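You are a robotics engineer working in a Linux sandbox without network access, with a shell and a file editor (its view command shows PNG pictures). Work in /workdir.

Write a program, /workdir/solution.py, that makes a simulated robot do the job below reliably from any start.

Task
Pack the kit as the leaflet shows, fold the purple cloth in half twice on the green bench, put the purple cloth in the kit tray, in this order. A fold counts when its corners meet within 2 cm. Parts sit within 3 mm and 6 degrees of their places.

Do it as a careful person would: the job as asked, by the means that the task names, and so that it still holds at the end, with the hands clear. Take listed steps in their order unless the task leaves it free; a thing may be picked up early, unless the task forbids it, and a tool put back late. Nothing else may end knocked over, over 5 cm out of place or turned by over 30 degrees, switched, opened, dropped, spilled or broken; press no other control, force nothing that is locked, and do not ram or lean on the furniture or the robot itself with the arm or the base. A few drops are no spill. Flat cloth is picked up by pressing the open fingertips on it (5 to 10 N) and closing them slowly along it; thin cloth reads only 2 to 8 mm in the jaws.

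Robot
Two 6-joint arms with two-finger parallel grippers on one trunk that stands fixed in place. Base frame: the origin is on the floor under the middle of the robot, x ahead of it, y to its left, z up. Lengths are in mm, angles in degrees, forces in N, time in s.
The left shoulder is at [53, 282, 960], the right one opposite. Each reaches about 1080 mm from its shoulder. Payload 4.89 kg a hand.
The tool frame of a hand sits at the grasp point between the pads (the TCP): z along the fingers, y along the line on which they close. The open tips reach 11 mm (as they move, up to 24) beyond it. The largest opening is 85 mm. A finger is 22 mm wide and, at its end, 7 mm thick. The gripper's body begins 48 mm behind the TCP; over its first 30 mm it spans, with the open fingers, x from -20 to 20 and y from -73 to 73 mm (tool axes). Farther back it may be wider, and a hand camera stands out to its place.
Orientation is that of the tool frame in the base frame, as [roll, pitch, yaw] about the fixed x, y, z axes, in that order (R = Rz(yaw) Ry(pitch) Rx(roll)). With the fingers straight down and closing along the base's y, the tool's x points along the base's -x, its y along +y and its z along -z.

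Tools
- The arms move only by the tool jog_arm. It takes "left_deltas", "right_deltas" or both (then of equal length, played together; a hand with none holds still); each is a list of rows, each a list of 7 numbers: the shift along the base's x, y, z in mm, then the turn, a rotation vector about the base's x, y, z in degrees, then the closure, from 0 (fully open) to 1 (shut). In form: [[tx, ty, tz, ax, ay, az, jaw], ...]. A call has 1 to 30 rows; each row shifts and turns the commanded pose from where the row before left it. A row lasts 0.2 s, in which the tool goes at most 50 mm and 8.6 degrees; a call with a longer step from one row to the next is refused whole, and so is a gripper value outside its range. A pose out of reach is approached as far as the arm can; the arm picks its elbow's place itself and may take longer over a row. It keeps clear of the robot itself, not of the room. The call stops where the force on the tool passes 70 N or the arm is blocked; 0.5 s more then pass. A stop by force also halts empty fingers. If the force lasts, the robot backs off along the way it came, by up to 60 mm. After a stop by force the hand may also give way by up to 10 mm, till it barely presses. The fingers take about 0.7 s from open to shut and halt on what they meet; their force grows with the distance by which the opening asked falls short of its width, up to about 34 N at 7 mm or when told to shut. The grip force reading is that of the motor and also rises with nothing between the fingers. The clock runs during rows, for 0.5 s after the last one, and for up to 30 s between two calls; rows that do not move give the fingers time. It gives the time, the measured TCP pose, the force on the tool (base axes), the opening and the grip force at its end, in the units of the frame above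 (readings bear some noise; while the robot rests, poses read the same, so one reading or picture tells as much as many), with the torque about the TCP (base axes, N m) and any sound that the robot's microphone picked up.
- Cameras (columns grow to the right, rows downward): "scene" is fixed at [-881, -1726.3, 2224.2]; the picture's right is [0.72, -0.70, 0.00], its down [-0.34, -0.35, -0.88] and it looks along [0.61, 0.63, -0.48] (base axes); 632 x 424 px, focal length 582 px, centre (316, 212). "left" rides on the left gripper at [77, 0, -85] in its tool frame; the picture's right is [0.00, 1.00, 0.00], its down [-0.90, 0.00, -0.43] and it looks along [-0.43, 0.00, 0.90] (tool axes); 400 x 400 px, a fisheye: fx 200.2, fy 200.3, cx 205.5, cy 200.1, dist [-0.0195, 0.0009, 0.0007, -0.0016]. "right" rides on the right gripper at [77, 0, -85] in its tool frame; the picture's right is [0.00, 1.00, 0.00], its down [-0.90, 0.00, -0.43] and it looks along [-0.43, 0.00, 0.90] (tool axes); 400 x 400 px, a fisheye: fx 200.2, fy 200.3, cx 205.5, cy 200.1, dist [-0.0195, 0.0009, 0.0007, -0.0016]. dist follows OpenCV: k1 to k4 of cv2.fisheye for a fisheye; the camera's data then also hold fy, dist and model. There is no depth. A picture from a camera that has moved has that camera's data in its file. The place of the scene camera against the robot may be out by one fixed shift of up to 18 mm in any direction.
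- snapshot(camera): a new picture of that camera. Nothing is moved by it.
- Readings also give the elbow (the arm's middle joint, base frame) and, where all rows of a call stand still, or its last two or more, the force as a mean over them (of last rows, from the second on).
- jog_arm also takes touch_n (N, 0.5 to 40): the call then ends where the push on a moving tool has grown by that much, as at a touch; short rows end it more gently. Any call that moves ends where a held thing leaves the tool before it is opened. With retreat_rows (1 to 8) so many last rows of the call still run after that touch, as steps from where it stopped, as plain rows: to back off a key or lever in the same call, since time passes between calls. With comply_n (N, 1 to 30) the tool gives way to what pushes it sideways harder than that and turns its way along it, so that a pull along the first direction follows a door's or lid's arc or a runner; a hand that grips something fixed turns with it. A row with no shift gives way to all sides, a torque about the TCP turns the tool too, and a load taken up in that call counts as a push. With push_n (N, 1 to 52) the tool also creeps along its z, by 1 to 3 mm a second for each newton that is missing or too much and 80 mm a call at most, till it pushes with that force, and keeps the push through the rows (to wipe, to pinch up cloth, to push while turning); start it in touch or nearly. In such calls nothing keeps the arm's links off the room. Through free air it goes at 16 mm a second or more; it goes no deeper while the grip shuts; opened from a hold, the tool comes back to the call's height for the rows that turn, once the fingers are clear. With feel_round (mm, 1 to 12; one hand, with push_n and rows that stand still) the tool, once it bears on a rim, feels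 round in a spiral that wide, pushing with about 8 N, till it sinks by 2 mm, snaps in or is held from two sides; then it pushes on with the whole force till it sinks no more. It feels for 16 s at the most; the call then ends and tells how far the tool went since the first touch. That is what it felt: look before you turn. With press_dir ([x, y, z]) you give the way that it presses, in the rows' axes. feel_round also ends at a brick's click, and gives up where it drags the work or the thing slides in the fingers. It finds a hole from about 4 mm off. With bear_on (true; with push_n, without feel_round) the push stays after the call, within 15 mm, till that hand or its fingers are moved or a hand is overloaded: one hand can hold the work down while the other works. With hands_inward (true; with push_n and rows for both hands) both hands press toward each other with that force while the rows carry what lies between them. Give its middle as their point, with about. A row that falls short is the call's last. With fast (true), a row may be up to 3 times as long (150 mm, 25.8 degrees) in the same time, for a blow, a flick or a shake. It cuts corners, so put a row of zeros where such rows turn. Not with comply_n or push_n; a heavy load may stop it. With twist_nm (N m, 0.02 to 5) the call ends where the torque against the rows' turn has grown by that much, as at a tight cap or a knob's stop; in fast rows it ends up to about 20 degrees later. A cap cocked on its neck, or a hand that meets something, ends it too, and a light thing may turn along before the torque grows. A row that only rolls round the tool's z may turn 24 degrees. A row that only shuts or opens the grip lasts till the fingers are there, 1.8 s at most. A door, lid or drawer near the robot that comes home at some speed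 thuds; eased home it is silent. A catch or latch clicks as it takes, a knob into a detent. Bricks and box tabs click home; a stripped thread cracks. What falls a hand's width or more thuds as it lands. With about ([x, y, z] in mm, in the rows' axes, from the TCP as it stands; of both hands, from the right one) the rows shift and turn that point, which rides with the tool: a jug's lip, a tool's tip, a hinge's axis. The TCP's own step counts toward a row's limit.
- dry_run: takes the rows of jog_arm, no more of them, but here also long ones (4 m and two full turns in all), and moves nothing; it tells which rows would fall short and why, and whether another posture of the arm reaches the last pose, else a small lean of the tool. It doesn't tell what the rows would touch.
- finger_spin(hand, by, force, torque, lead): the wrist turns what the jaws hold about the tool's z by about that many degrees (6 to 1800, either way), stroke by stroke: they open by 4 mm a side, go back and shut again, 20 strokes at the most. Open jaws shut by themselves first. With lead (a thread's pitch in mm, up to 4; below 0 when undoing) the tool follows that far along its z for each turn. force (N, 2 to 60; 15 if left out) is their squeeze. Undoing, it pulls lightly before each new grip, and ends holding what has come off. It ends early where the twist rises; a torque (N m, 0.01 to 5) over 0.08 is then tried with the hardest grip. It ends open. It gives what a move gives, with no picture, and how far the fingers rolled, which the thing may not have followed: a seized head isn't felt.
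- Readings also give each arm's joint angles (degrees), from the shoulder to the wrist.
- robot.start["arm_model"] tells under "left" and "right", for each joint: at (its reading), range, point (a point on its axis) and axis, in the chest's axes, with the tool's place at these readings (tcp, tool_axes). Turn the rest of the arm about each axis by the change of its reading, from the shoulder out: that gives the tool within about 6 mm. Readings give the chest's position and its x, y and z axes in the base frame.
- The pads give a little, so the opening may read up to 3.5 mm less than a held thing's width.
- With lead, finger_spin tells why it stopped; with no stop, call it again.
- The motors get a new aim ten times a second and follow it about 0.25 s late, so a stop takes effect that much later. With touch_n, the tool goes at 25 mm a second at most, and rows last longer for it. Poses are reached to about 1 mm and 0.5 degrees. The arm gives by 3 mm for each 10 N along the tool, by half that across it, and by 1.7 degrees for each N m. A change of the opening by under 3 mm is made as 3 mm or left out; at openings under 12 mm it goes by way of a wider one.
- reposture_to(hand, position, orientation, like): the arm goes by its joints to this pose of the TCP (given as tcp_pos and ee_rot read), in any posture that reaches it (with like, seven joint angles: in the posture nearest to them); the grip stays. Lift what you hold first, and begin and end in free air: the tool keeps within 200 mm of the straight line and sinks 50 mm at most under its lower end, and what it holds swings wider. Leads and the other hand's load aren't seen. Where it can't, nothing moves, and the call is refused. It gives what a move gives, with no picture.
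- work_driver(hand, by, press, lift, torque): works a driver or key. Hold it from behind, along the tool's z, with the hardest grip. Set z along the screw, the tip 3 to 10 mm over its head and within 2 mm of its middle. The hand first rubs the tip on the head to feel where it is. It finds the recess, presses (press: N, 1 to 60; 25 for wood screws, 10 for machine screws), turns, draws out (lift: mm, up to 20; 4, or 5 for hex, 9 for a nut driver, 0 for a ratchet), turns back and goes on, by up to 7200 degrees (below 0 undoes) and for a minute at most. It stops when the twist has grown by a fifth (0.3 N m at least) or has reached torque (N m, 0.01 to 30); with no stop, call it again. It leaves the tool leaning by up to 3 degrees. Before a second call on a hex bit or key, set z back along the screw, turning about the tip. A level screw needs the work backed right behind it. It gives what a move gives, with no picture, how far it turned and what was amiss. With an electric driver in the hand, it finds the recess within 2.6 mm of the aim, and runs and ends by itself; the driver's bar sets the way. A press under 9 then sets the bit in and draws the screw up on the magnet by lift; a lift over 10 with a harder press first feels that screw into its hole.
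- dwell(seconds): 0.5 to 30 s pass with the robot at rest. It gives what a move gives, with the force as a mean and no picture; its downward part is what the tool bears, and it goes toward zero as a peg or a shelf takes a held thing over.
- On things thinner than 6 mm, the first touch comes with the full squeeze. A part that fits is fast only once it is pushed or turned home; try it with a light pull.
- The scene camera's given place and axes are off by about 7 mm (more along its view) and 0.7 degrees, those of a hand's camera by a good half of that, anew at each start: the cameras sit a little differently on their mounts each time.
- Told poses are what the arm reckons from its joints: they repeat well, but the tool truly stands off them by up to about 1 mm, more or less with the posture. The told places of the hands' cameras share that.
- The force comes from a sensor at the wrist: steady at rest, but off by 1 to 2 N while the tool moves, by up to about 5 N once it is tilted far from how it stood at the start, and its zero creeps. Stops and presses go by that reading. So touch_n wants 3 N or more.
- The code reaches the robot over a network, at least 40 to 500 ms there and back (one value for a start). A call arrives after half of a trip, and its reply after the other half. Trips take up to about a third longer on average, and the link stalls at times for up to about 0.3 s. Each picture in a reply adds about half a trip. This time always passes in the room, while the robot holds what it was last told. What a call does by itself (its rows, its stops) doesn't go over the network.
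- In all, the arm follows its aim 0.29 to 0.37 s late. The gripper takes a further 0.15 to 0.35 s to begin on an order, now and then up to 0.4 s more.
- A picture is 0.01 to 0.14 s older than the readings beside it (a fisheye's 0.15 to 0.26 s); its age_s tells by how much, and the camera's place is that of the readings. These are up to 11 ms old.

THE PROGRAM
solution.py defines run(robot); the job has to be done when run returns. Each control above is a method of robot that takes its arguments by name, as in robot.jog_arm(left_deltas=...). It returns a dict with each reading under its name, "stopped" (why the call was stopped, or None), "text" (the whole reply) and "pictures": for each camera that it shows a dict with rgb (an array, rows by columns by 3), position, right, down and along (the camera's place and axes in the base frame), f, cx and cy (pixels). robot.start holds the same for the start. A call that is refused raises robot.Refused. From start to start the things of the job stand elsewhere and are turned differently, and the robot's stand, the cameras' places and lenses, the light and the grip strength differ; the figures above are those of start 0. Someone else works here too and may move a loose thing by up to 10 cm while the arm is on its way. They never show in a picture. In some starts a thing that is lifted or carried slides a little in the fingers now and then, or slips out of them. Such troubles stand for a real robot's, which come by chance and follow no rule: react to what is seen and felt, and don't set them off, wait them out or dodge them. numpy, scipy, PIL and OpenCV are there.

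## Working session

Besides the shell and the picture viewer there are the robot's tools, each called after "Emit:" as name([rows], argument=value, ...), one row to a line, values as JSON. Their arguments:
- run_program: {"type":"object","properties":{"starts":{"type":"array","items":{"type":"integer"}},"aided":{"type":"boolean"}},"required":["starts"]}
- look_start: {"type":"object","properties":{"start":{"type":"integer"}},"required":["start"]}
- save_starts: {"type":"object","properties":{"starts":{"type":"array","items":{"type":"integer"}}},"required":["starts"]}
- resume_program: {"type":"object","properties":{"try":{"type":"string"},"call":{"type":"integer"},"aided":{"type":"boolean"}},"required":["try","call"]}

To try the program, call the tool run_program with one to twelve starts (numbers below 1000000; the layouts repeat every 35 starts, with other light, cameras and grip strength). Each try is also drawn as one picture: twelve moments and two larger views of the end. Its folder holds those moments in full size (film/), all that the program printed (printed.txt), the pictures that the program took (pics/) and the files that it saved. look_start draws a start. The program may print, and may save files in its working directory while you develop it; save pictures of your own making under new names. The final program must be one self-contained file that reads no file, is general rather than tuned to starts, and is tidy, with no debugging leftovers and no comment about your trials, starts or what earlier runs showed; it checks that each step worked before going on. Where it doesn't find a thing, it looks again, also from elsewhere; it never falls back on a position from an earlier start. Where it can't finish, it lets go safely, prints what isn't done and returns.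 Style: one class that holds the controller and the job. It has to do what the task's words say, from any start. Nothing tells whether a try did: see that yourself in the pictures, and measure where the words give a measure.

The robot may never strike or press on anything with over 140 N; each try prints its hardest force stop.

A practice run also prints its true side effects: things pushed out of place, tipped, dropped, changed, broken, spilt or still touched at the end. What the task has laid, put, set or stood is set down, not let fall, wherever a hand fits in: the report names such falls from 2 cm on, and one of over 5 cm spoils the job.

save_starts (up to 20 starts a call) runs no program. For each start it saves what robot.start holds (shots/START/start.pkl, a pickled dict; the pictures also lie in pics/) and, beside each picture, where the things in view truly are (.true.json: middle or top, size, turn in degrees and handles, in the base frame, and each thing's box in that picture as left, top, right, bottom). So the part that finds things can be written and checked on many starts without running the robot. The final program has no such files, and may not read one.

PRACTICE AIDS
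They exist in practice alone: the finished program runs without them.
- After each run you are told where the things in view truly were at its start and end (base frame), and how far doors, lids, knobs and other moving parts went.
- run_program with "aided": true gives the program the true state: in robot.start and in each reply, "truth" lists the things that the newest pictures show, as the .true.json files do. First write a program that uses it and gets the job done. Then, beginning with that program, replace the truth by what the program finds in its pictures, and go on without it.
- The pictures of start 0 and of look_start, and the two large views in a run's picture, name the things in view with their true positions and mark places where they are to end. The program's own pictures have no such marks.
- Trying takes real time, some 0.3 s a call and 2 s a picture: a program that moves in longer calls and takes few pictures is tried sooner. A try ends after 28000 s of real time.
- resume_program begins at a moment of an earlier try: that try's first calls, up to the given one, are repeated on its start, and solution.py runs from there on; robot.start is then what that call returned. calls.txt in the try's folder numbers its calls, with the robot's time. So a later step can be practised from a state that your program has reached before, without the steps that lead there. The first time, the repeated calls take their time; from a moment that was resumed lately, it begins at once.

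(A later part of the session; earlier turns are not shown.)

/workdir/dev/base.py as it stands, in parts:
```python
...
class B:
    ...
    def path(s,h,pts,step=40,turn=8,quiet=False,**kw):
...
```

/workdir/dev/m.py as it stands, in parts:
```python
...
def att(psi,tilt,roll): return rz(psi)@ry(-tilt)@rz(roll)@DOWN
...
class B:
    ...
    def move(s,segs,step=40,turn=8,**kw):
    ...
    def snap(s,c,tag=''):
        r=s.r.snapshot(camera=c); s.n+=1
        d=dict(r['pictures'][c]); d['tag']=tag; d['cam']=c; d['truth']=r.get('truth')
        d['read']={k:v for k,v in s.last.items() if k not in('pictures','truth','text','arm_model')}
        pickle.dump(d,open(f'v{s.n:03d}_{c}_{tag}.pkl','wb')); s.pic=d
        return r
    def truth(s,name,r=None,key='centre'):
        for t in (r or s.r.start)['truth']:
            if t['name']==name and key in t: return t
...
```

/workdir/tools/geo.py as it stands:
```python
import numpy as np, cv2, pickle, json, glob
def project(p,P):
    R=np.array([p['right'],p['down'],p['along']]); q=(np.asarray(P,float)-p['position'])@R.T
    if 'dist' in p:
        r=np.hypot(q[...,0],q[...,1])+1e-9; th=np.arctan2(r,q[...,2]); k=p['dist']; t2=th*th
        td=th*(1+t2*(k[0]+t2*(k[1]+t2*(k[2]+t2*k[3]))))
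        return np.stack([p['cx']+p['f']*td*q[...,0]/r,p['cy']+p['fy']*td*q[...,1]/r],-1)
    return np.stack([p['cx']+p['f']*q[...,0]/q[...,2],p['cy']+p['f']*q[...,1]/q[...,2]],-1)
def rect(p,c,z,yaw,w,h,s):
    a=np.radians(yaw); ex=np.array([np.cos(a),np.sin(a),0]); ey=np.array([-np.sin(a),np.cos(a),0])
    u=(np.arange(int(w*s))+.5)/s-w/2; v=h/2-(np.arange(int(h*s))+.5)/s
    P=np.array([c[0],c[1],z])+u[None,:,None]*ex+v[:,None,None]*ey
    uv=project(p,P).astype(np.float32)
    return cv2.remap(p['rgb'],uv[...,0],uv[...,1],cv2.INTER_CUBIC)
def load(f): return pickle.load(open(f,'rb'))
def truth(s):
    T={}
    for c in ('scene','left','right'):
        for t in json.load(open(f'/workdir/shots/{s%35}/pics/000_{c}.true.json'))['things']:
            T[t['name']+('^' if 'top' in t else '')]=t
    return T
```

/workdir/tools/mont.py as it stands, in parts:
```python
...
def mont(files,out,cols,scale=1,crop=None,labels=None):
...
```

View /workdir/tmp/a.png

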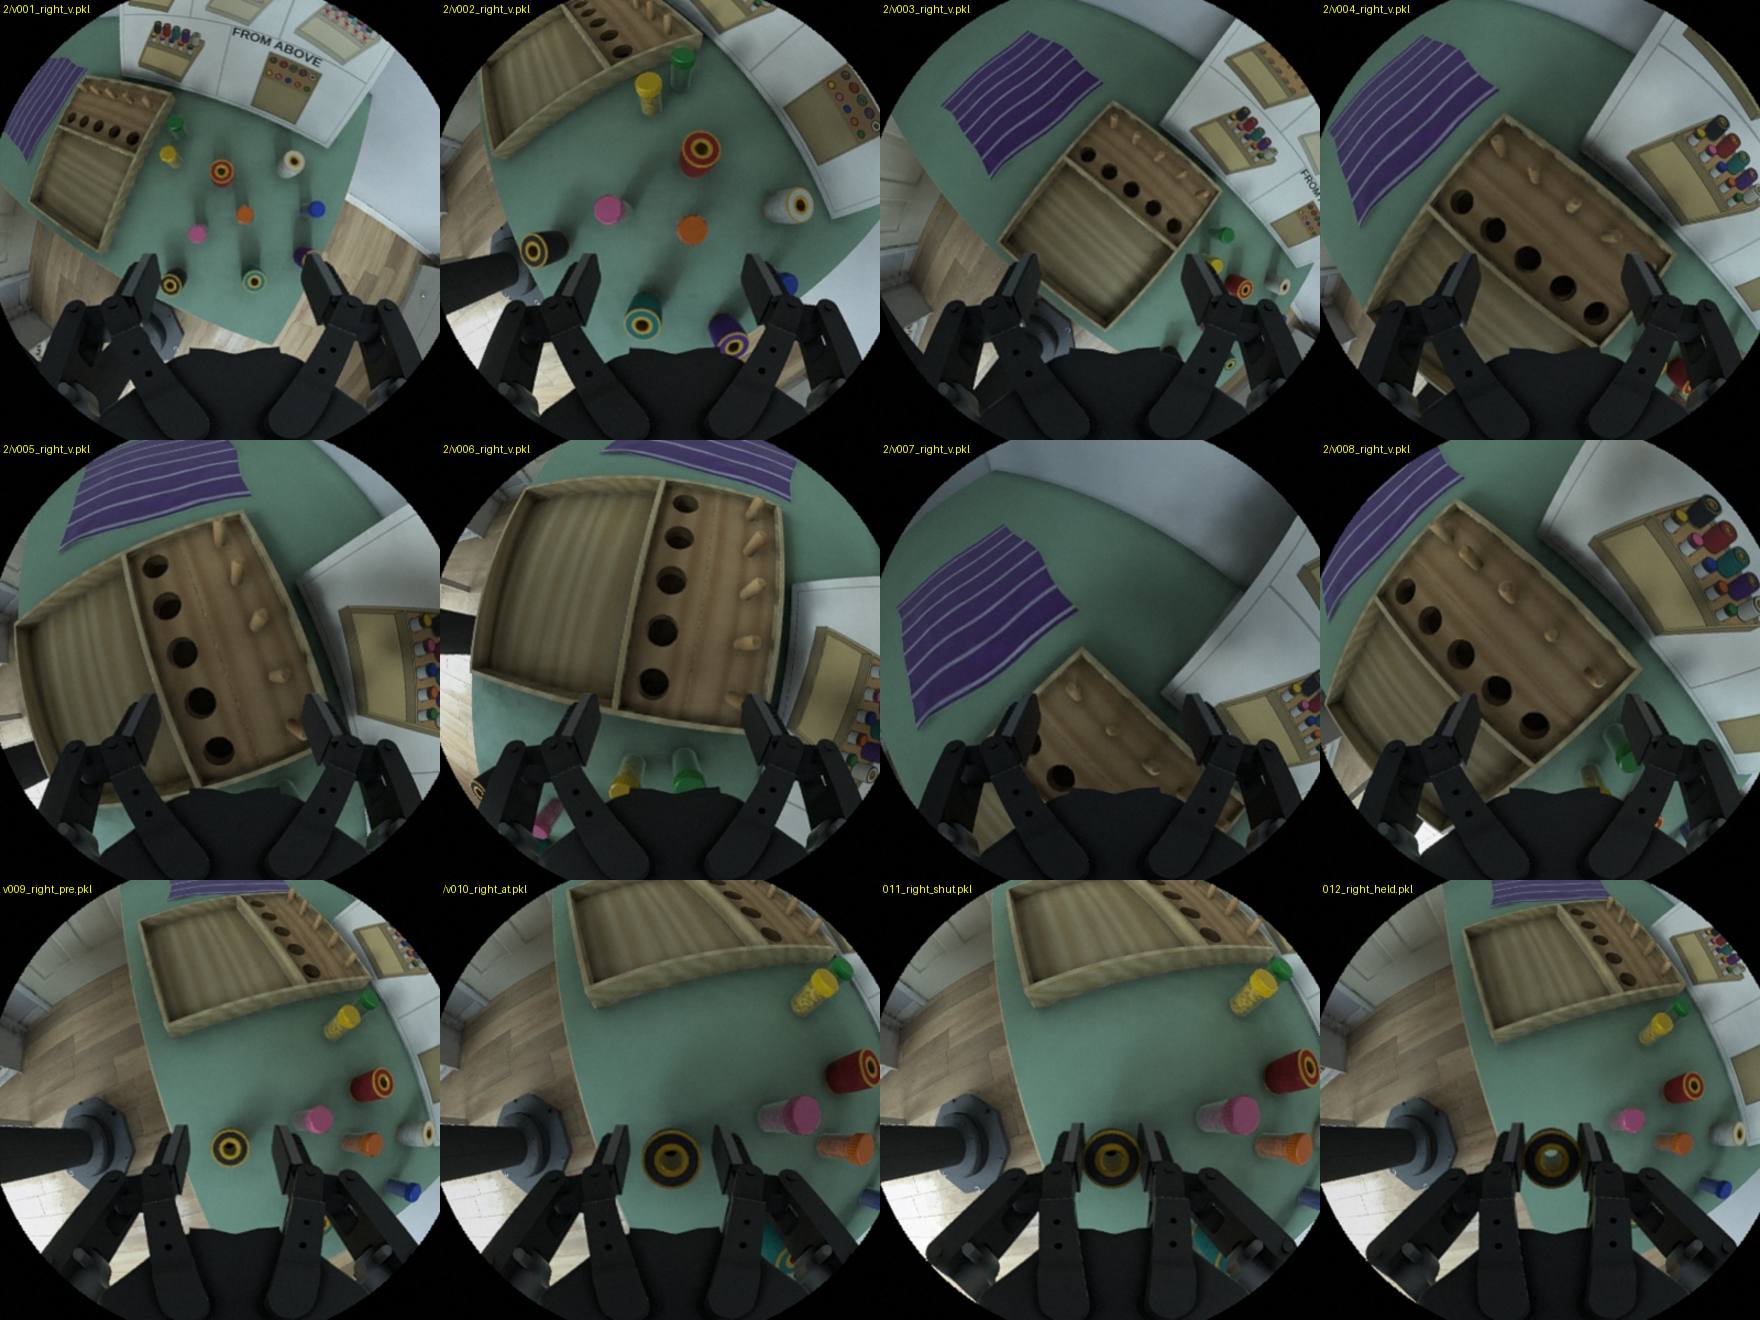

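View /workdir/tmp/b.png

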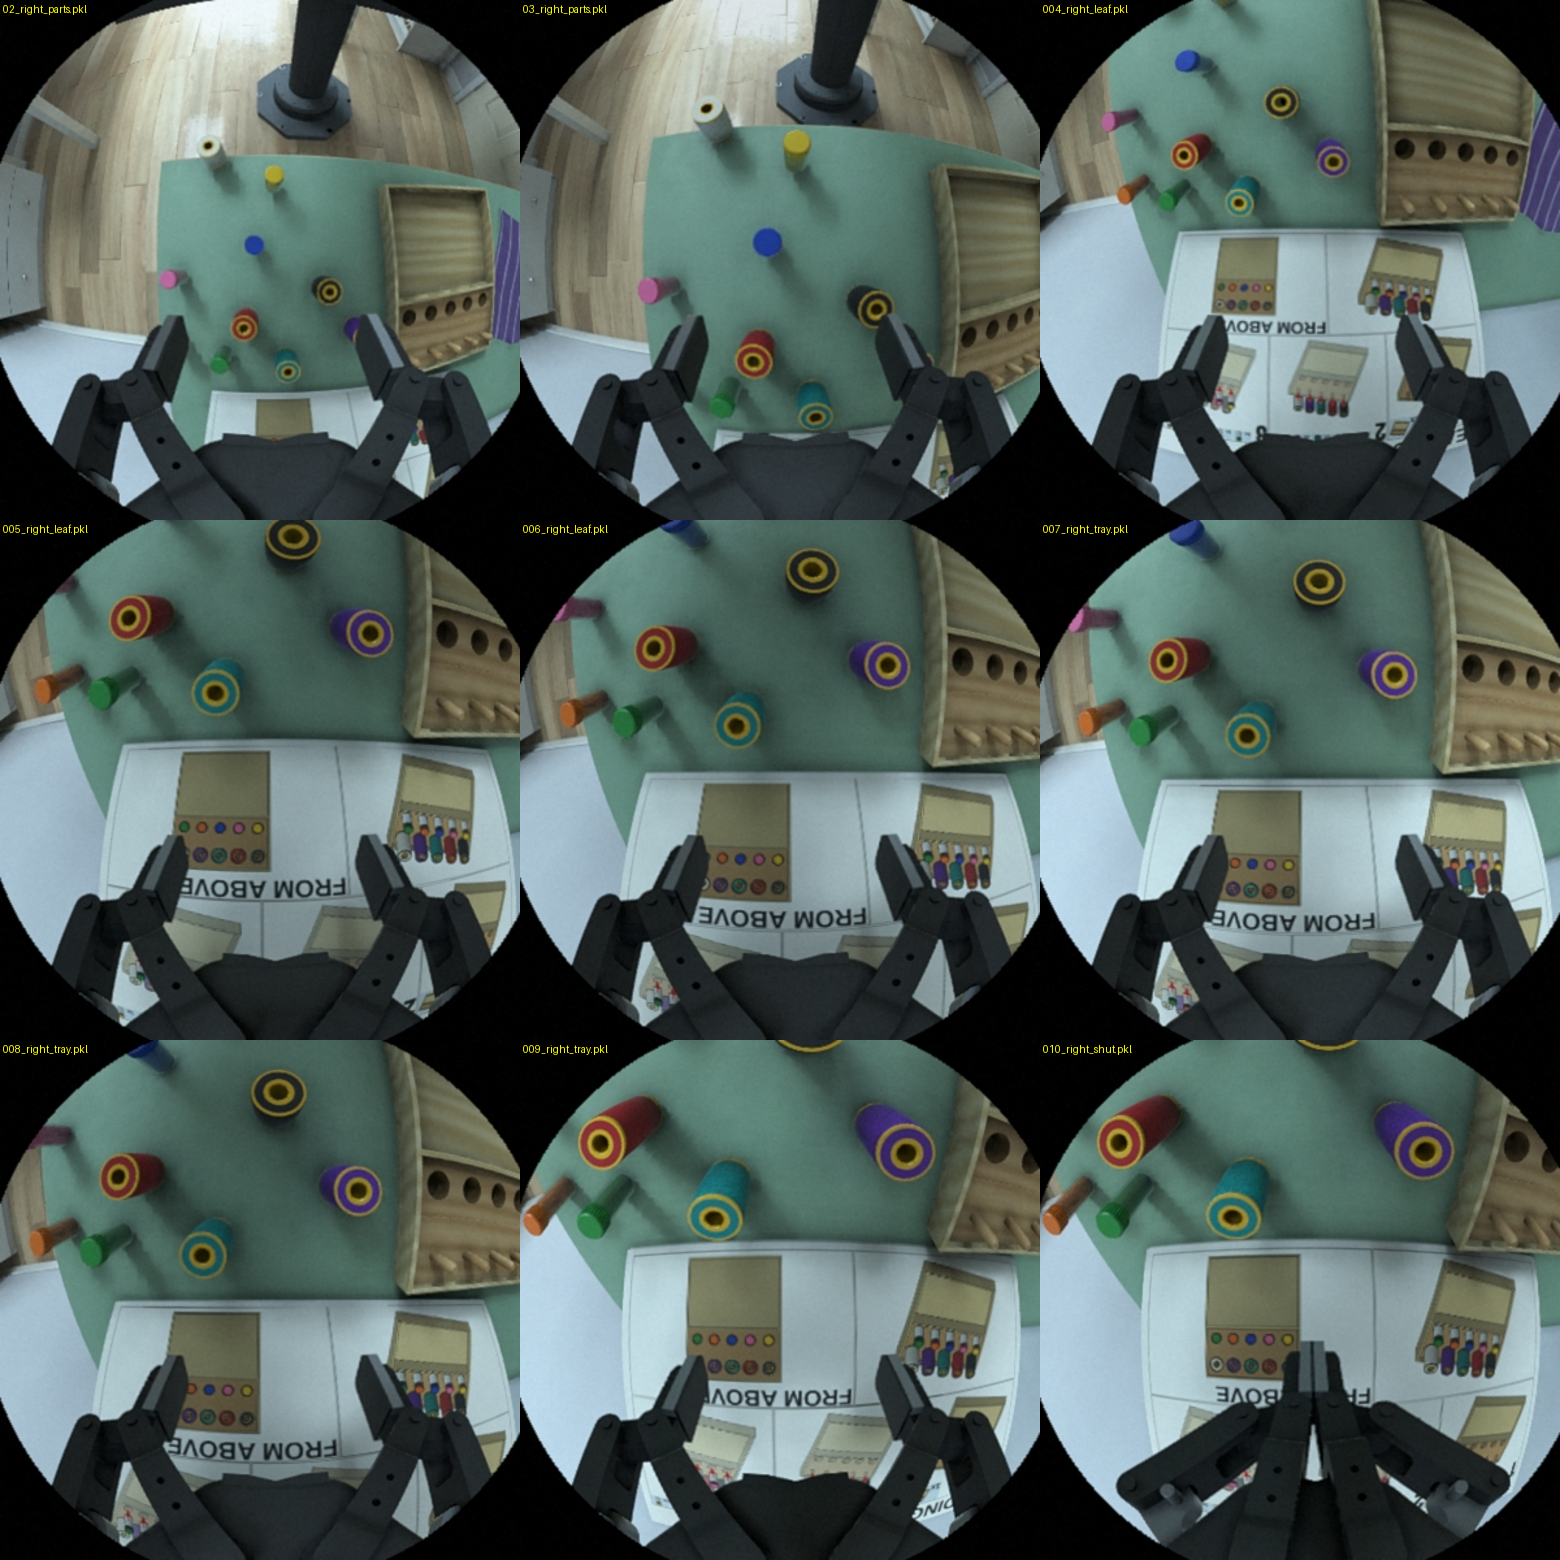

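```bash
cd /workdir && cat > dev/s1.py <<'E'
def run(robot):
    b=B(robot)
    def cam(h,c,a): R=att(*a); return (np.array(c,float)-R@CAM,R,None)
    tr=np.array(b.truth('kit tray')['centre']); bench=b.truth('green bench',key='top')['top']
    b.move([{'right':cam('right',[680,-200,1060],(0,0,-60)),'left':cam('left',[640,330,1080],(-10,10,0))}]); b.snap('right','a'); b.snap('left','a')
    b.move([{'right':cam('right',[720,-200,1060],(0,0,-130)),'left':cam('left',[tr[0]+40,tr[1]+130,960],(-90,10,0))}]); b.snap('left','b')
    b.move([{'right':cam('right',[780,-200,1060],(25,25,-180)),'left':cam('left',[tr[0]-60,tr[1]+60,940],(-10,10,0))}]); b.snap('right','b'); b.snap('left','c')
    b.move([{'right':cam('right',[bench[0]+5,bench[1]-460,960],(25,55,-180)),'left':([600,550,1050],att(0,0,0),None)}]); b.snap('right','leaf')
    b.move([{'right':cam('right',[780,-120,1000],(100,25,-180))}]); b.snap('right','c')
    b.move([{'right':cam('right',[tr[0],tr[1]-40,1040],(50,25,-180))}]); b.snap('right','d')
    b.move([{'right':cam('right',[tr[0]+40,tr[1]-30,950],(95,30,-180))}]); b.snap('right','e')
    b.move([{'right':cam('right',[tr[0]+60,tr[1]-30,950],(45,40,-180))}]); b.snap('right','f')
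E
cat dev/m.py dev/s1.py > solution.py
```

```text
(no output)
```

Emit:
run_program(starts=[1,3,6,9,19,25,31,33], aided=true)

```text
start 1: the program ran to its end; ended at 26 s after 18 calls; force stops 0; side effects: none; picture: runs/023_start1/film.png
truly, at the start (base frame, mm): kit tray middle [843.0, 102.0, 769.0], turned -89.0 degrees; short black spool middle [767.0, -217.0, 766.0], turned 97.0 degrees; short red spool middle [715.0, -76.0, 766.0], turned 35.0 degrees; short teal spool middle [851.0, -225.0, 766.0], turned 170.0 degrees; short purple spool middle [852.0, -59.0, 766.0], turned -93.0 degrees; short white spool middle [896.0, -139.0, 766.0], turned 13.0 degrees; yellow bead tube middle [943.0, -86.0, 768.0], turned 76.0 degrees; pink bead tube middle [680.0, -253.0, 768.0], turned -59.0 degrees; blue bead tube middle [693.0, -130.0, 768.0], turned -16.0 degrees; orange bead tube middle [941.0, -188.0, 768.0], turned -2.0 degrees; green bead tube middle [706.0, -196.0, 768.0], turned -98.0 degrees; purple cloth middle [845.0, 407.0, 741.0], its own corners [[691.0, 527.0, 741.0], [721.0, 269.0, 742.0], [984.0, 294.0, 741.0], [955.0, 551.0, 741.0]], 100% lying open; green bench top [925.0, 310.0, 740.0], turned -90.0 degrees; kit tray top [784.0, 101.0, 745.0], turned -89.0 degrees
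truly, at the end (base frame, mm): kit tray middle [843.0, 102.0, 769.0], turned -89.0 degrees; short black spool middle [767.0, -217.0, 766.0], turned 97.0 degrees; short red spool middle [715.0, -76.0, 766.0], turned 35.0 degrees; short teal spool middle [851.0, -225.0, 766.0], turned 170.0 degrees; short purple spool middle [852.0, -59.0, 766.0], turned -93.0 degrees; short white spool middle [896.0, -139.0, 766.0], turned 13.0 degrees; yellow bead tube middle [943.0, -86.0, 768.0], turned 76.0 degrees; pink bead tube middle [680.0, -253.0, 768.0], turned -59.0 degrees; orange bead tube middle [941.0, -188.0, 768.0], turned -2.0 degrees; green bead tube middle [706.0, -196.0, 768.0], turned -98.0 degrees; purple cloth middle [845.0, 407.0, 741.0], its own corners [[691.0, 527.0, 741.0], [721.0, 269.0, 742.0], [984.0, 294.0, 741.0], [955.0, 551.0, 741.0]], 100% lying open; green bench top [925.0, 310.0, 740.0], turned -90.0 degrees; kit tray top [784.0, 101.0, 745.0], turned -89.0 degrees; class kit leaflet middle [1103.0, -50.0, 873.0], turned -90.0 degrees

start 3: the program ran to its end; ended at 23 s after 18 calls; force stops 0; side effects: none; picture: runs/023_start3/film.png
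truly, at the start (base frame, mm): kit tray middle [780.0, 107.0, 769.0], turned -92.0 degrees; short black spool middle [815.0, -190.0, 766.0], turned 113.0 degrees; short red spool middle [784.0, -66.0, 766.0], turned 127.0 degrees; short teal spool middle [698.0, -227.0, 766.0], turned -17.0 degrees; short purple spool middle [847.0, -83.0, 766.0], turned 129.0 degrees; short white spool middle [766.0, -130.0, 766.0], turned -72.0 degrees; yellow bead tube middle [904.0, -166.0, 768.0], turned 63.0 degrees; pink bead tube middle [843.0, -263.0, 768.0], turned -50.0 degrees; blue bead tube middle [669.0, -52.0, 768.0], turned 122.0 degrees; orange bead tube middle [636.0, -245.0, 768.0], turned -24.0 degrees; green bead tube middle [847.0, -136.0, 768.0], turned 96.0 degrees; purple cloth middle [833.0, 392.0, 741.0], its own corners [[661.0, 483.0, 741.0], [736.0, 234.0, 741.0], [990.0, 305.0, 741.0], [916.0, 553.0, 741.0]], 100% lying open; green bench top [875.0, 310.0, 740.0], turned -90.0 degrees; kit tray top [721.0, 109.0, 745.0], turned -92.0 degrees
truly, at the end (base frame, mm): kit tray middle [780.0, 107.0, 769.0], turned -92.0 degrees; short black spool middle [815.0, -190.0, 766.0], turned 113.0 degrees; short red spool middle [784.0, -66.0, 766.0], turned 127.0 degrees; short teal spool middle [698.0, -227.0, 766.0], turned -17.0 degrees; short purple spool middle [847.0, -83.0, 766.0], turned 129.0 degrees; short white spool middle [766.0, -130.0, 766.0], turned -72.0 degrees; yellow bead tube middle [904.0, -166.0, 768.0], turned 63.0 degrees; pink bead tube middle [843.0, -263.0, 768.0], turned -50.0 degrees; blue bead tube middle [669.0, -52.0, 768.0], turned 122.0 degrees; orange bead tube middle [636.0, -245.0, 768.0], turned -24.0 degrees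; green bead tube middle [847.0, -136.0, 768.0], turned 96.0 degrees; purple cloth middle [833.0, 392.0, 741.0], its own corners [[661.0, 483.0, 741.0], [736.0, 234.0, 741.0], [990.0, 305.0, 741.0], [916.0, 553.0, 741.0]], 100% lying open; green bench top [875.0, 310.0, 740.0], turned -90.0 degrees; kit tray top [721.0, 109.0, 745.0], turned -92.0 degrees; class kit leaflet middle [1053.0, -50.0, 873.0], turned -90.0 degrees

start 6: the program ran to its end; ended at 26 s after 18 calls; force stops 0; side effects: none; picture: runs/023_start6/film.png
truly, at the start (base frame, mm): kit tray middle [830.0, 59.0, 769.0], turned -89.0 degrees; short black spool middle [931.0, -146.0, 766.0], turned 156.0 degrees; short red spool middle [837.0, -202.0, 766.0], turned 90.0 degrees; short teal spool middle [833.0, -123.0, 766.0], turned -69.0 degrees; short purple spool middle [706.0, -272.0, 766.0], turned 120.0 degrees; short white spool middle [929.0, -294.0, 766.0], turned -123.0 degrees; yellow bead tube middle [694.0, -192.0, 768.0], turned 175.0 degrees; pink bead tube middle [945.0, -220.0, 768.0], turned -1.0 degrees; blue bead tube middle [753.0, -367.0, 768.0], turned 132.0 degrees; orange bead tube middle [704.0, -147.0, 768.0], turned 87.0 degrees; green bead tube middle [764.0, -269.0, 768.0], turned -136.0 degrees; purple cloth middle [851.0, 364.0, 741.0], its own corners [[701.0, 489.0, 741.0], [724.0, 231.0, 741.0], [986.0, 245.0, 741.0], [966.0, 504.0, 741.0]], 100% lying open; green bench top [925.0, 260.0, 740.0], turned -90.0 degrees; kit tray top [771.0, 58.0, 745.0], turned -89.0 degrees
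truly, at the end (base frame, mm): kit tray middle [830.0, 59.0, 769.0], turned -89.0 degrees; short black spool middle [931.0, -146.0, 766.0], turned 156.0 degrees; short red spool middle [837.0, -202.0, 766.0], turned 90.0 degrees; short teal spool middle [833.0, -123.0, 766.0], turned -69.0 degrees; short white spool middle [929.0, -294.0, 766.0], turned -123.0 degrees; pink bead tube middle [945.0, -220.0, 768.0], turned -1.0 degrees; orange bead tube middle [704.0, -147.0, 768.0], turned 87.0 degrees; green bead tube middle [764.0, -269.0, 768.0], turned -136.0 degrees; purple cloth middle [851.0, 364.0, 741.0], its own corners [[701.0, 489.0, 741.0], [724.0, 231.0, 741.0], [986.0, 245.0, 741.0], [966.0, 504.0, 741.0]], 100% lying open; green bench top [925.0, 260.0, 740.0], turned -90.0 degrees; kit tray top [771.0, 58.0, 745.0], turned -89.0 degrees; class kit leaflet middle [1103.0, -100.0, 873.0], turned -90.0 degrees

start 9: the program ran to its end; ended at 26 s after 18 calls; force stops 0; side effects: none; picture: runs/023_start9/film.png
truly, at the start (base frame, mm): kit tray middle [763.0, 101.0, 769.0], turned -89.0 degrees; short black spool middle [728.0, -266.0, 766.0], turned 62.0 degrees; short red spool middle [700.0, -88.0, 766.0], turned -30.0 degrees; short teal spool middle [643.0, -252.0, 766.0], turned -79.0 degrees; short purple spool middle [807.0, -157.0, 766.0], turned -160.0 degrees; short white spool middle [796.0, -53.0, 766.0], turned -155.0 degrees; yellow bead tube middle [884.0, -266.0, 768.0], turned -77.0 degrees; pink bead tube middle [919.0, -94.0, 768.0], turned 93.0 degrees; blue bead tube middle [855.0, -95.0, 768.0], turned -55.0 degrees; orange bead tube middle [739.0, -175.0, 768.0], turned -131.0 degrees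; green bead tube middle [890.0, -179.0, 768.0], turned 70.0 degrees; purple cloth middle [825.0, 412.0, 741.0], its own corners [[669.0, 530.0, 741.0], [704.0, 272.0, 741.0], [966.0, 301.0, 741.0], [932.0, 558.0, 741.0]], 100% lying open; green bench top [875.0, 310.0, 740.0], turned -90.0 degrees; kit tray top [704.0, 100.0, 745.0], turned -89.0 degrees
truly, at the end (base frame, mm): kit tray middle [763.0, 101.0, 769.0], turned -89.0 degrees; short black spool middle [728.0, -266.0, 766.0], turned 62.0 degrees; short red spool middle [700.0, -88.0, 766.0], turned -30.0 degrees; short teal spool middle [643.0, -252.0, 766.0], turned -79.0 degrees; short purple spool middle [807.0, -157.0, 766.0], turned -160.0 degrees; short white spool middle [796.0, -53.0, 766.0], turned -155.0 degrees; yellow bead tube middle [884.0, -266.0, 768.0], turned -77.0 degrees; pink bead tube middle [919.0, -94.0, 768.0], turned 93.0 degrees; blue bead tube middle [855.0, -95.0, 768.0], turned -55.0 degrees; orange bead tube middle [739.0, -175.0, 768.0], turned -131.0 degrees; green bead tube middle [890.0, -179.0, 768.0], turned 70.0 degrees; purple cloth middle [825.0, 412.0, 741.0], its own corners [[669.0, 530.0, 741.0], [704.0, 272.0, 741.0], [966.0, 301.0, 741.0], [932.0, 558.0, 741.0]], 100% lying open; green bench top [875.0, 310.0, 740.0], turned -90.0 degrees; kit tray top [704.0, 100.0, 745.0], turned -89.0 degrees; class kit leaflet middle [1053.0, -50.0, 873.0], turned -90.0 degrees

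start 19: the program ran to its end; ended at 24 s after 18 calls; force stops 0; side effects: none; picture: runs/023_start19/film.png
truly, at the start (base frame, mm): kit tray middle [794.0, 153.0, 769.0], turned -89.0 degrees; short black spool middle [906.0, -82.0, 766.0], turned -172.0 degrees; short red spool middle [666.0, -83.0, 766.0], turned 117.0 degrees; short teal spool middle [812.0, -11.0, 766.0], turned -9.0 degrees; short purple spool middle [735.0, -158.0, 766.0], turned 8.0 degrees; short white spool middle [835.0, -136.0, 766.0], turned 156.0 degrees; yellow bead tube middle [717.0, -101.0, 768.0], turned 90.0 degrees; pink bead tube middle [649.0, -212.0, 768.0], turned -147.0 degrees; blue bead tube middle [745.0, -23.0, 768.0], turned -159.0 degrees; orange bead tube middle [877.0, -223.0, 768.0], turned 124.0 degrees; green bead tube middle [896.0, -8.0, 768.0], turned -170.0 degrees; purple cloth middle [820.0, 468.0, 741.0], its own corners [[729.0, 640.0, 741.0], [651.0, 392.0, 741.0], [900.0, 307.0, 741.0], [979.0, 555.0, 741.0]], 100% lying open; green bench top [875.0, 360.0, 740.0], turned -90.0 degrees; kit tray top [735.0, 152.0, 745.0], turned -89.0 degrees
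truly, at the end (base frame, mm): kit tray middle [794.0, 153.0, 769.0], turned -89.0 degrees; short black spool middle [906.0, -82.0, 766.0], turned -172.0 degrees; short red spool middle [666.0, -83.0, 766.0], turned 117.0 degrees; short teal spool middle [812.0, -11.0, 766.0], turned -9.0 degrees; short purple spool middle [735.0, -158.0, 766.0], turned 8.0 degrees; short white spool middle [835.0, -136.0, 766.0], turned 156.0 degrees; yellow bead tube middle [717.0, -101.0, 768.0], turned 90.0 degrees; pink bead tube middle [649.0, -212.0, 768.0], turned -147.0 degrees; blue bead tube middle [745.0, -23.0, 768.0], turned -159.0 degrees; orange bead tube middle [877.0, -223.0, 768.0], turned 124.0 degrees; green bead tube middle [896.0, -8.0, 768.0], turned -170.0 degrees; purple cloth middle [820.0, 468.0, 741.0], its own corners [[729.0, 640.0, 741.0], [651.0, 392.0, 741.0], [900.0, 307.0, 741.0], [979.0, 555.0, 741.0]], 100% lying open; green bench top [875.0, 360.0, 740.0], turned -90.0 degrees; kit tray top [735.0, 152.0, 745.0], turned -89.0 degrees; class kit leaflet middle [1053.0, 0.0, 873.0], turned -90.0 degrees

start 25: the program ran to its end; ended at 27 s after 18 calls; force stops 0; side effects: none; picture: runs/023_start25/film.png
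truly, at the start (base frame, mm): kit tray middle [821.0, 39.0, 769.0], turned -92.0 degrees; short black spool middle [845.0, -254.0, 766.0], turned 76.0 degrees; short red spool middle [821.0, -130.0, 766.0], turned 60.0 degrees; short teal spool middle [925.0, -278.0, 766.0], turned 150.0 degrees; short purple spool middle [829.0, -193.0, 766.0], turned -101.0 degrees; short white spool middle [766.0, -347.0, 766.0], turned -102.0 degrees; yellow bead tube middle [710.0, -299.0, 768.0], turned 76.0 degrees; pink bead tube middle [741.0, -187.0, 768.0], turned 136.0 degrees; blue bead tube middle [758.0, -289.0, 768.0], turned 88.0 degrees; orange bead tube middle [758.0, -125.0, 768.0], turned -109.0 degrees; green bead tube middle [838.0, -311.0, 768.0], turned 94.0 degrees; purple cloth middle [806.0, 372.0, 741.0], its own corners [[666.0, 508.0, 741.0], [669.0, 247.0, 741.0], [933.0, 244.0, 741.0], [931.0, 503.0, 741.0]], 100% lying open; green bench top [925.0, 260.0, 740.0], turned -90.0 degrees; kit tray top [762.0, 41.0, 745.0], turned -92.0 degrees
truly, at the end (base frame, mm): kit tray middle [821.0, 39.0, 769.0], turned -92.0 degrees; short black spool middle [845.0, -254.0, 766.0], turned 76.0 degrees; short red spool middle [821.0, -130.0, 766.0], turned 60.0 degrees; short teal spool middle [925.0, -278.0, 766.0], turned 150.0 degrees; short purple spool middle [829.0, -193.0, 766.0], turned -101.0 degrees; short white spool middle [766.0, -347.0, 766.0], turned -102.0 degrees; yellow bead tube middle [710.0, -299.0, 768.0], turned 76.0 degrees; pink bead tube middle [741.0, -187.0, 768.0], turned 136.0 degrees; blue bead tube middle [758.0, -289.0, 768.0], turned 88.0 degrees; orange bead tube middle [758.0, -125.0, 768.0], turned -109.0 degrees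; green bead tube middle [838.0, -311.0, 768.0], turned 94.0 degrees; purple cloth middle [806.0, 372.0, 741.0], its own corners [[666.0, 508.0, 741.0], [669.0, 247.0, 741.0], [933.0, 244.0, 741.0], [931.0, 503.0, 741.0]], 100% lying open; green bench top [925.0, 260.0, 740.0], turned -90.0 degrees; kit tray top [762.0, 41.0, 745.0], turned -92.0 degrees; class kit leaflet middle [1087.0, -81.0, 873.0], turned -89.0 degrees; door lever middle [539.0, 972.0, 1021.0], turned to -0.0 degrees (shut 0.0, open 40.0)
truly, parts that move: door lever turns from 0 (shut) to 40 (open) degrees: -0 at the start, -0 to -0 on the way, -0 at the end

start 31: the program ran to its end; ended at 23 s after 18 calls; force stops 0; side effects: none; picture: runs/023_start31/film.png
truly, at the start (base frame, mm): kit tray middle [815.0, 64.0, 769.0], turned 85.0 degrees; short black spool middle [781.0, -122.0, 766.0], turned 81.0 degrees; short red spool middle [871.0, -189.0, 766.0], turned -40.0 degrees; short teal spool middle [752.0, -213.0, 766.0], turned 163.0 degrees; short purple spool middle [761.0, -299.0, 766.0], turned -76.0 degrees; short white spool middle [894.0, -336.0, 766.0], turned 95.0 degrees; yellow bead tube middle [958.0, -102.0, 768.0], turned 110.0 degrees; pink bead tube middle [828.0, -313.0, 768.0], turned 161.0 degrees; blue bead tube middle [953.0, -168.0, 768.0], turned -77.0 degrees; orange bead tube middle [863.0, -132.0, 768.0], turned -77.0 degrees; green bead tube middle [726.0, -102.0, 768.0], turned -80.0 degrees; purple cloth middle [816.0, 399.0, 741.0], its own corners [[676.0, 536.0, 741.0], [677.0, 276.0, 741.0], [941.0, 271.0, 741.0], [941.0, 530.0, 741.0]], 100% lying open; green bench top [925.0, 260.0, 740.0], turned -90.0 degrees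; kit tray top [874.0, 59.0, 745.0], turned 85.0 degrees
truly, at the end (base frame, mm): kit tray middle [815.0, 64.0, 769.0], turned 85.0 degrees; short black spool middle [781.0, -122.0, 766.0], turned 81.0 degrees; short red spool middle [871.0, -189.0, 766.0], turned -40.0 degrees; short teal spool middle [752.0, -213.0, 766.0], turned 163.0 degrees; short purple spool middle [761.0, -299.0, 766.0], turned -76.0 degrees; short white spool middle [894.0, -336.0, 766.0], turned 95.0 degrees; yellow bead tube middle [958.0, -102.0, 768.0], turned 110.0 degrees; pink bead tube middle [828.0, -313.0, 768.0], turned 161.0 degrees; blue bead tube middle [953.0, -168.0, 768.0], turned -77.0 degrees; orange bead tube middle [863.0, -132.0, 768.0], turned -77.0 degrees; green bead tube middle [726.0, -102.0, 768.0], turned -80.0 degrees; purple cloth middle [816.0, 399.0, 741.0], its own corners [[676.0, 536.0, 741.0], [677.0, 276.0, 741.0], [941.0, 271.0, 741.0], [941.0, 530.0, 741.0]], 100% lying open; green bench top [925.0, 260.0, 740.0], turned -90.0 degrees; kit tray top [874.0, 59.0, 745.0], turned 85.0 degrees; class kit leaflet middle [1093.0, -144.0, 873.0], turned -88.0 degrees; door lever middle [539.0, 972.0, 1021.0], turned to -0.0 degrees (shut 0.0, open 40.0)
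truly, parts that move: door lever turns from 0 (shut) to 40 (open) degrees: -0 at the start, -0 to -0 on the way, -0 at the end

start 33: the program ran to its end; ended at 28 s after 18 calls; force stops 0; side effects: none; picture: runs/023_start33/film.png
truly, at the start (base frame, mm): kit tray middle [829.0, 66.0, 769.0], turned -94.0 degrees; short black spool middle [806.0, -364.0, 766.0], turned -123.0 degrees; short red spool middle [730.0, -185.0, 766.0], turned 5.0 degrees; short teal spool middle [691.0, -275.0, 766.0], turned -88.0 degrees; short purple spool middle [692.0, -130.0, 766.0], turned -12.0 degrees; short white spool middle [902.0, -163.0, 766.0], turned -166.0 degrees; yellow bead tube middle [823.0, -266.0, 768.0], turned 2.0 degrees; pink bead tube middle [937.0, -274.0, 768.0], turned -49.0 degrees; blue bead tube middle [671.0, -330.0, 768.0], turned 78.0 degrees; orange bead tube middle [851.0, -215.0, 768.0], turned 83.0 degrees; green bead tube middle [751.0, -283.0, 768.0], turned -68.0 degrees; purple cloth middle [842.0, 373.0, 741.0], its own corners [[697.0, 505.0, 741.0], [708.0, 245.0, 741.0], [972.0, 250.0, 741.0], [962.0, 509.0, 741.0]], 100% lying open; green bench top [925.0, 260.0, 740.0], turned -90.0 degrees; kit tray top [770.0, 70.0, 745.0], turned -94.0 degrees
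truly, at the end (base frame, mm): kit tray middle [829.0, 66.0, 769.0], turned -94.0 degrees; short black spool middle [806.0, -364.0, 766.0], turned -123.0 degrees; short red spool middle [730.0, -185.0, 766.0], turned 5.0 degrees; short teal spool middle [691.0, -275.0, 766.0], turned -88.0 degrees; short purple spool middle [692.0, -130.0, 766.0], turned -12.0 degrees; short white spool middle [902.0, -163.0, 766.0], turned -166.0 degrees; yellow bead tube middle [823.0, -266.0, 768.0], turned 2.0 degrees; pink bead tube middle [937.0, -274.0, 768.0], turned -49.0 degrees; blue bead tube middle [671.0, -330.0, 768.0], turned 78.0 degrees; orange bead tube middle [851.0, -215.0, 768.0], turned 83.0 degrees; green bead tube middle [751.0, -283.0, 768.0], turned -68.0 degrees; purple cloth middle [842.0, 373.0, 741.0], its own corners [[697.0, 505.0, 741.0], [708.0, 245.0, 741.0], [972.0, 250.0, 741.0], [962.0, 509.0, 741.0]], 100% lying open; green bench top [925.0, 260.0, 740.0], turned -90.0 degrees; kit tray top [770.0, 70.0, 745.0], turned -94.0 degrees; class kit leaflet middle [1103.0, -100.0, 873.0], turned -90.0 degrees; door lever middle [539.0, 972.0, 1021.0], turned to -0.0 degrees (shut 0.0, open 40.0)
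truly, parts that move: door lever turns from 0 (shut) to 40 (open) degrees: -0 at the start, -0 to -0 on the way, -0 at the end
```

```bash
cd /workdir && python - <<'E'
import sys,glob; sys.path[:0]=['tools']
from geo import *; from mont import mont
ims=[];labs=[]
for s in (1,19,25,31):
    for t in ('right_b','right_leaf','right_d','right_f','left_b'):
        f=glob.glob(f'runs/023_start{s}/v*_{t}.pkl')[0]; ims.append(load(f)['rgb'][:340]); labs.append(f'{s} {t}')
mont(ims,'tmp/a.png',5,1,labels=labs)
E
```

```text
(no output)
```

View /workdir/tmp/a.png

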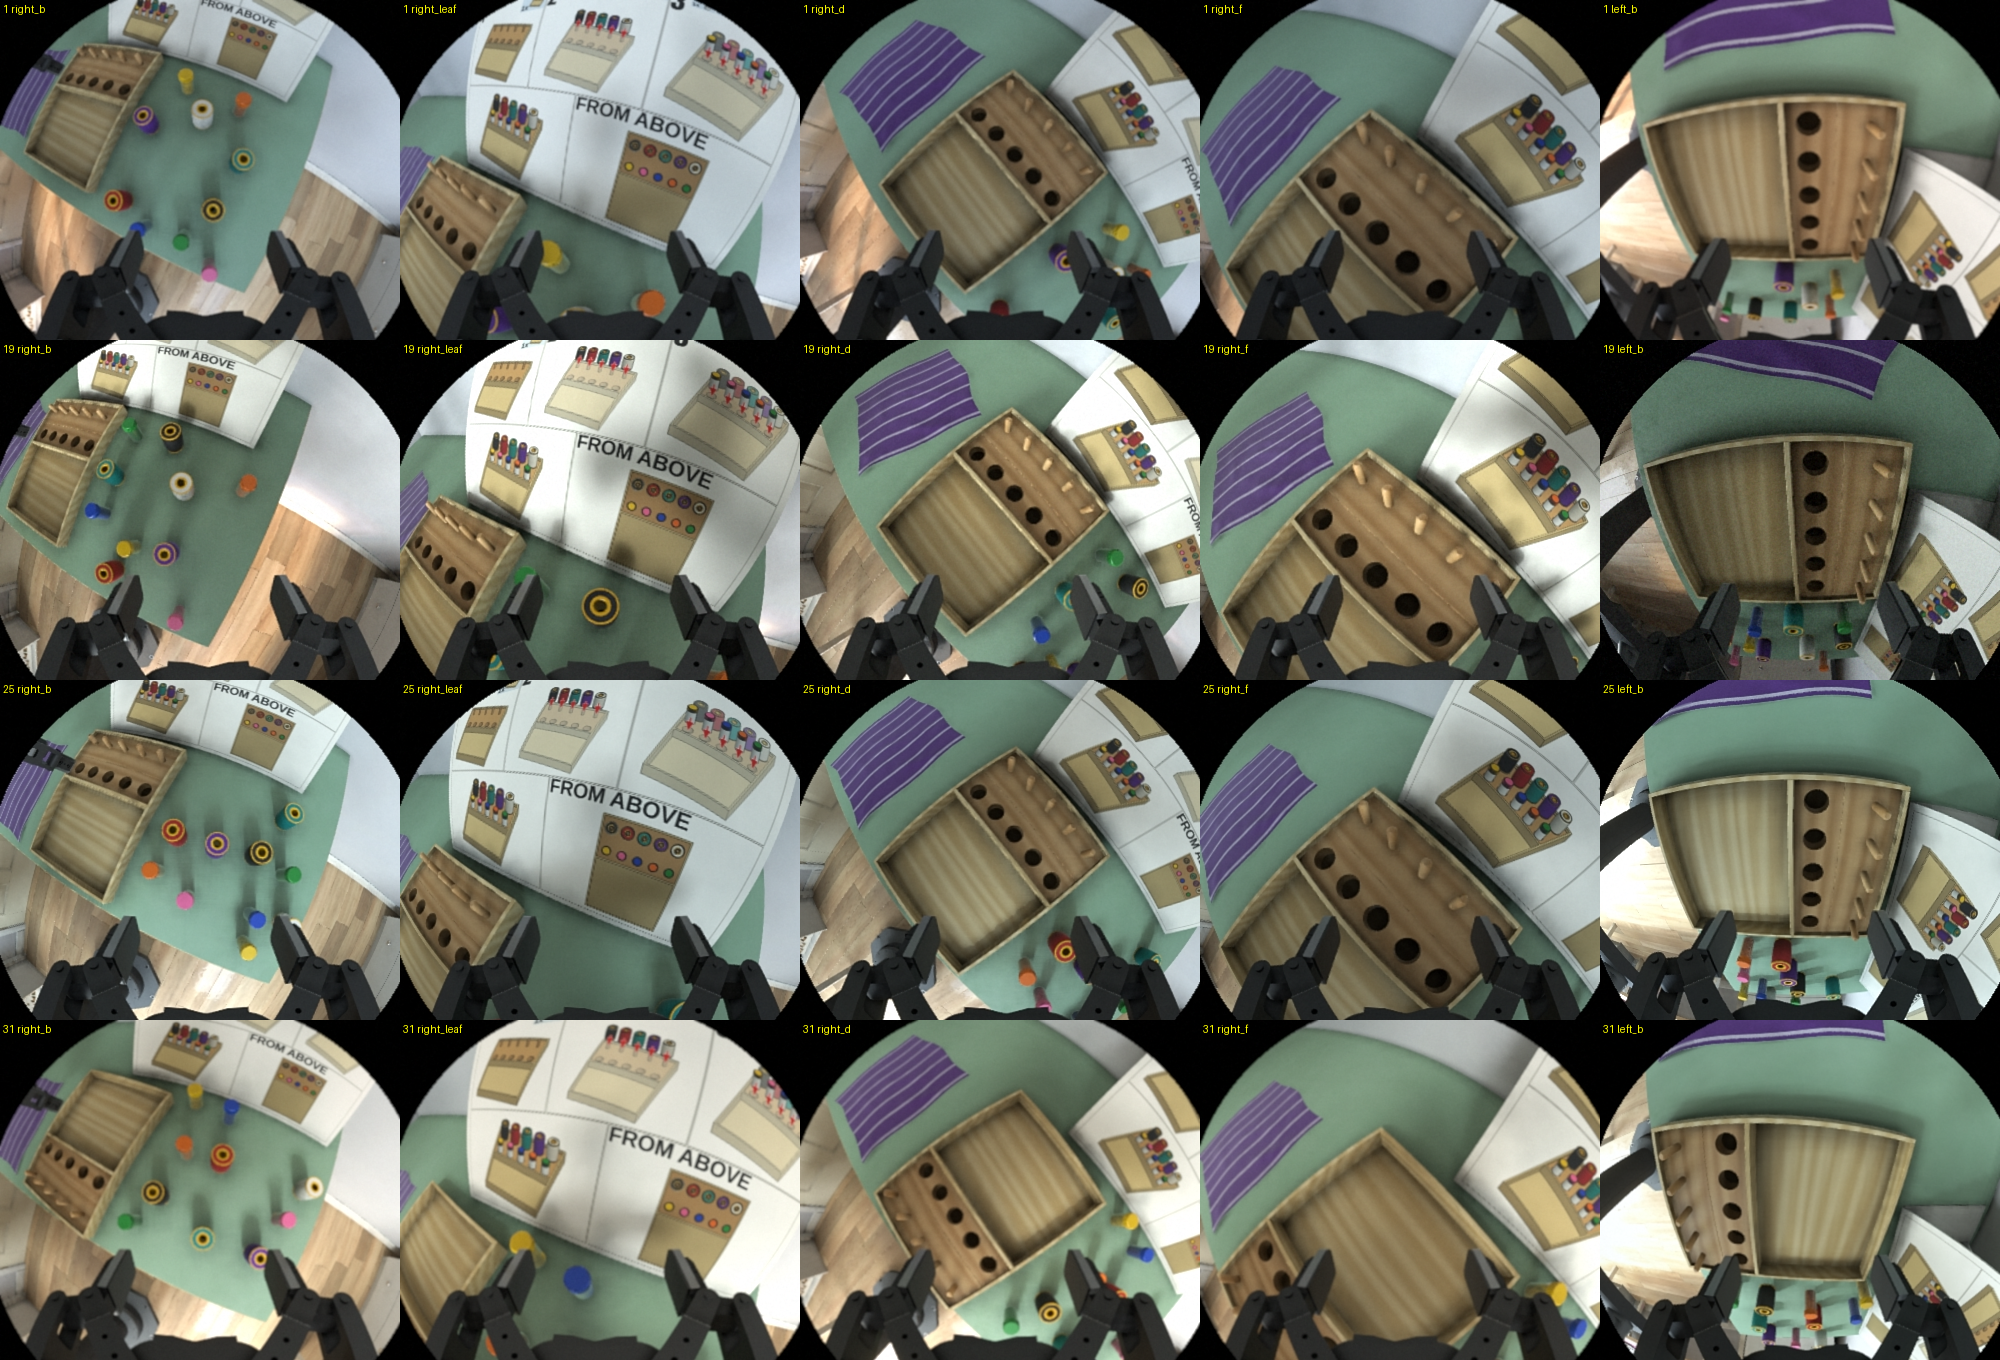

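```bash
cd /workdir && python - <<'E'
import sys,glob; sys.path[:0]=['tools']
from geo import *; from mont import mont
ims=[]
for s in (1,3,6,9,19,25,31,33):
    T=truth(s); names=[n for n in T if 'spool' in n or 'tube' in n]; names.sort(key=lambda n:(n[-4:],n))
    for t in ('right_b','right_c'):
        p=load(glob.glob(f'runs/023_start{s}/v*_{t}.pkl')[0])
        for n in names: ims.append(rect(p,T[n]['centre'],T[n]['foot_top_z'][1],-90,60,60,1.6))
mont(ims,'tmp/a.png',20,1,labels=['']*len(ims))
# closeups
p=load('runs/005_start2/v011_right_shut.pkl'); T=truth(2)
ims=[rect(p,T['short black spool']['centre'],792,0,50,50,8)]
p=load(glob.glob('runs/023_start31/v*_right_leaf.pkl')[0]); T=truth(31)
ims+=[rect(p,T[n]['centre'],796,0,50,50,8) for n in ('blue bead tube','yellow bead tube')]
p=load('runs/005_start2/v010_right_at.pkl'); T=truth(2)
ims+=[rect(p,T[n]['centre'],796,0,70,70,5.7) for n in ('pink bead tube',)]
mont(ims,'tmp/b.png',4,1)
E
```

```text
(no output)
```

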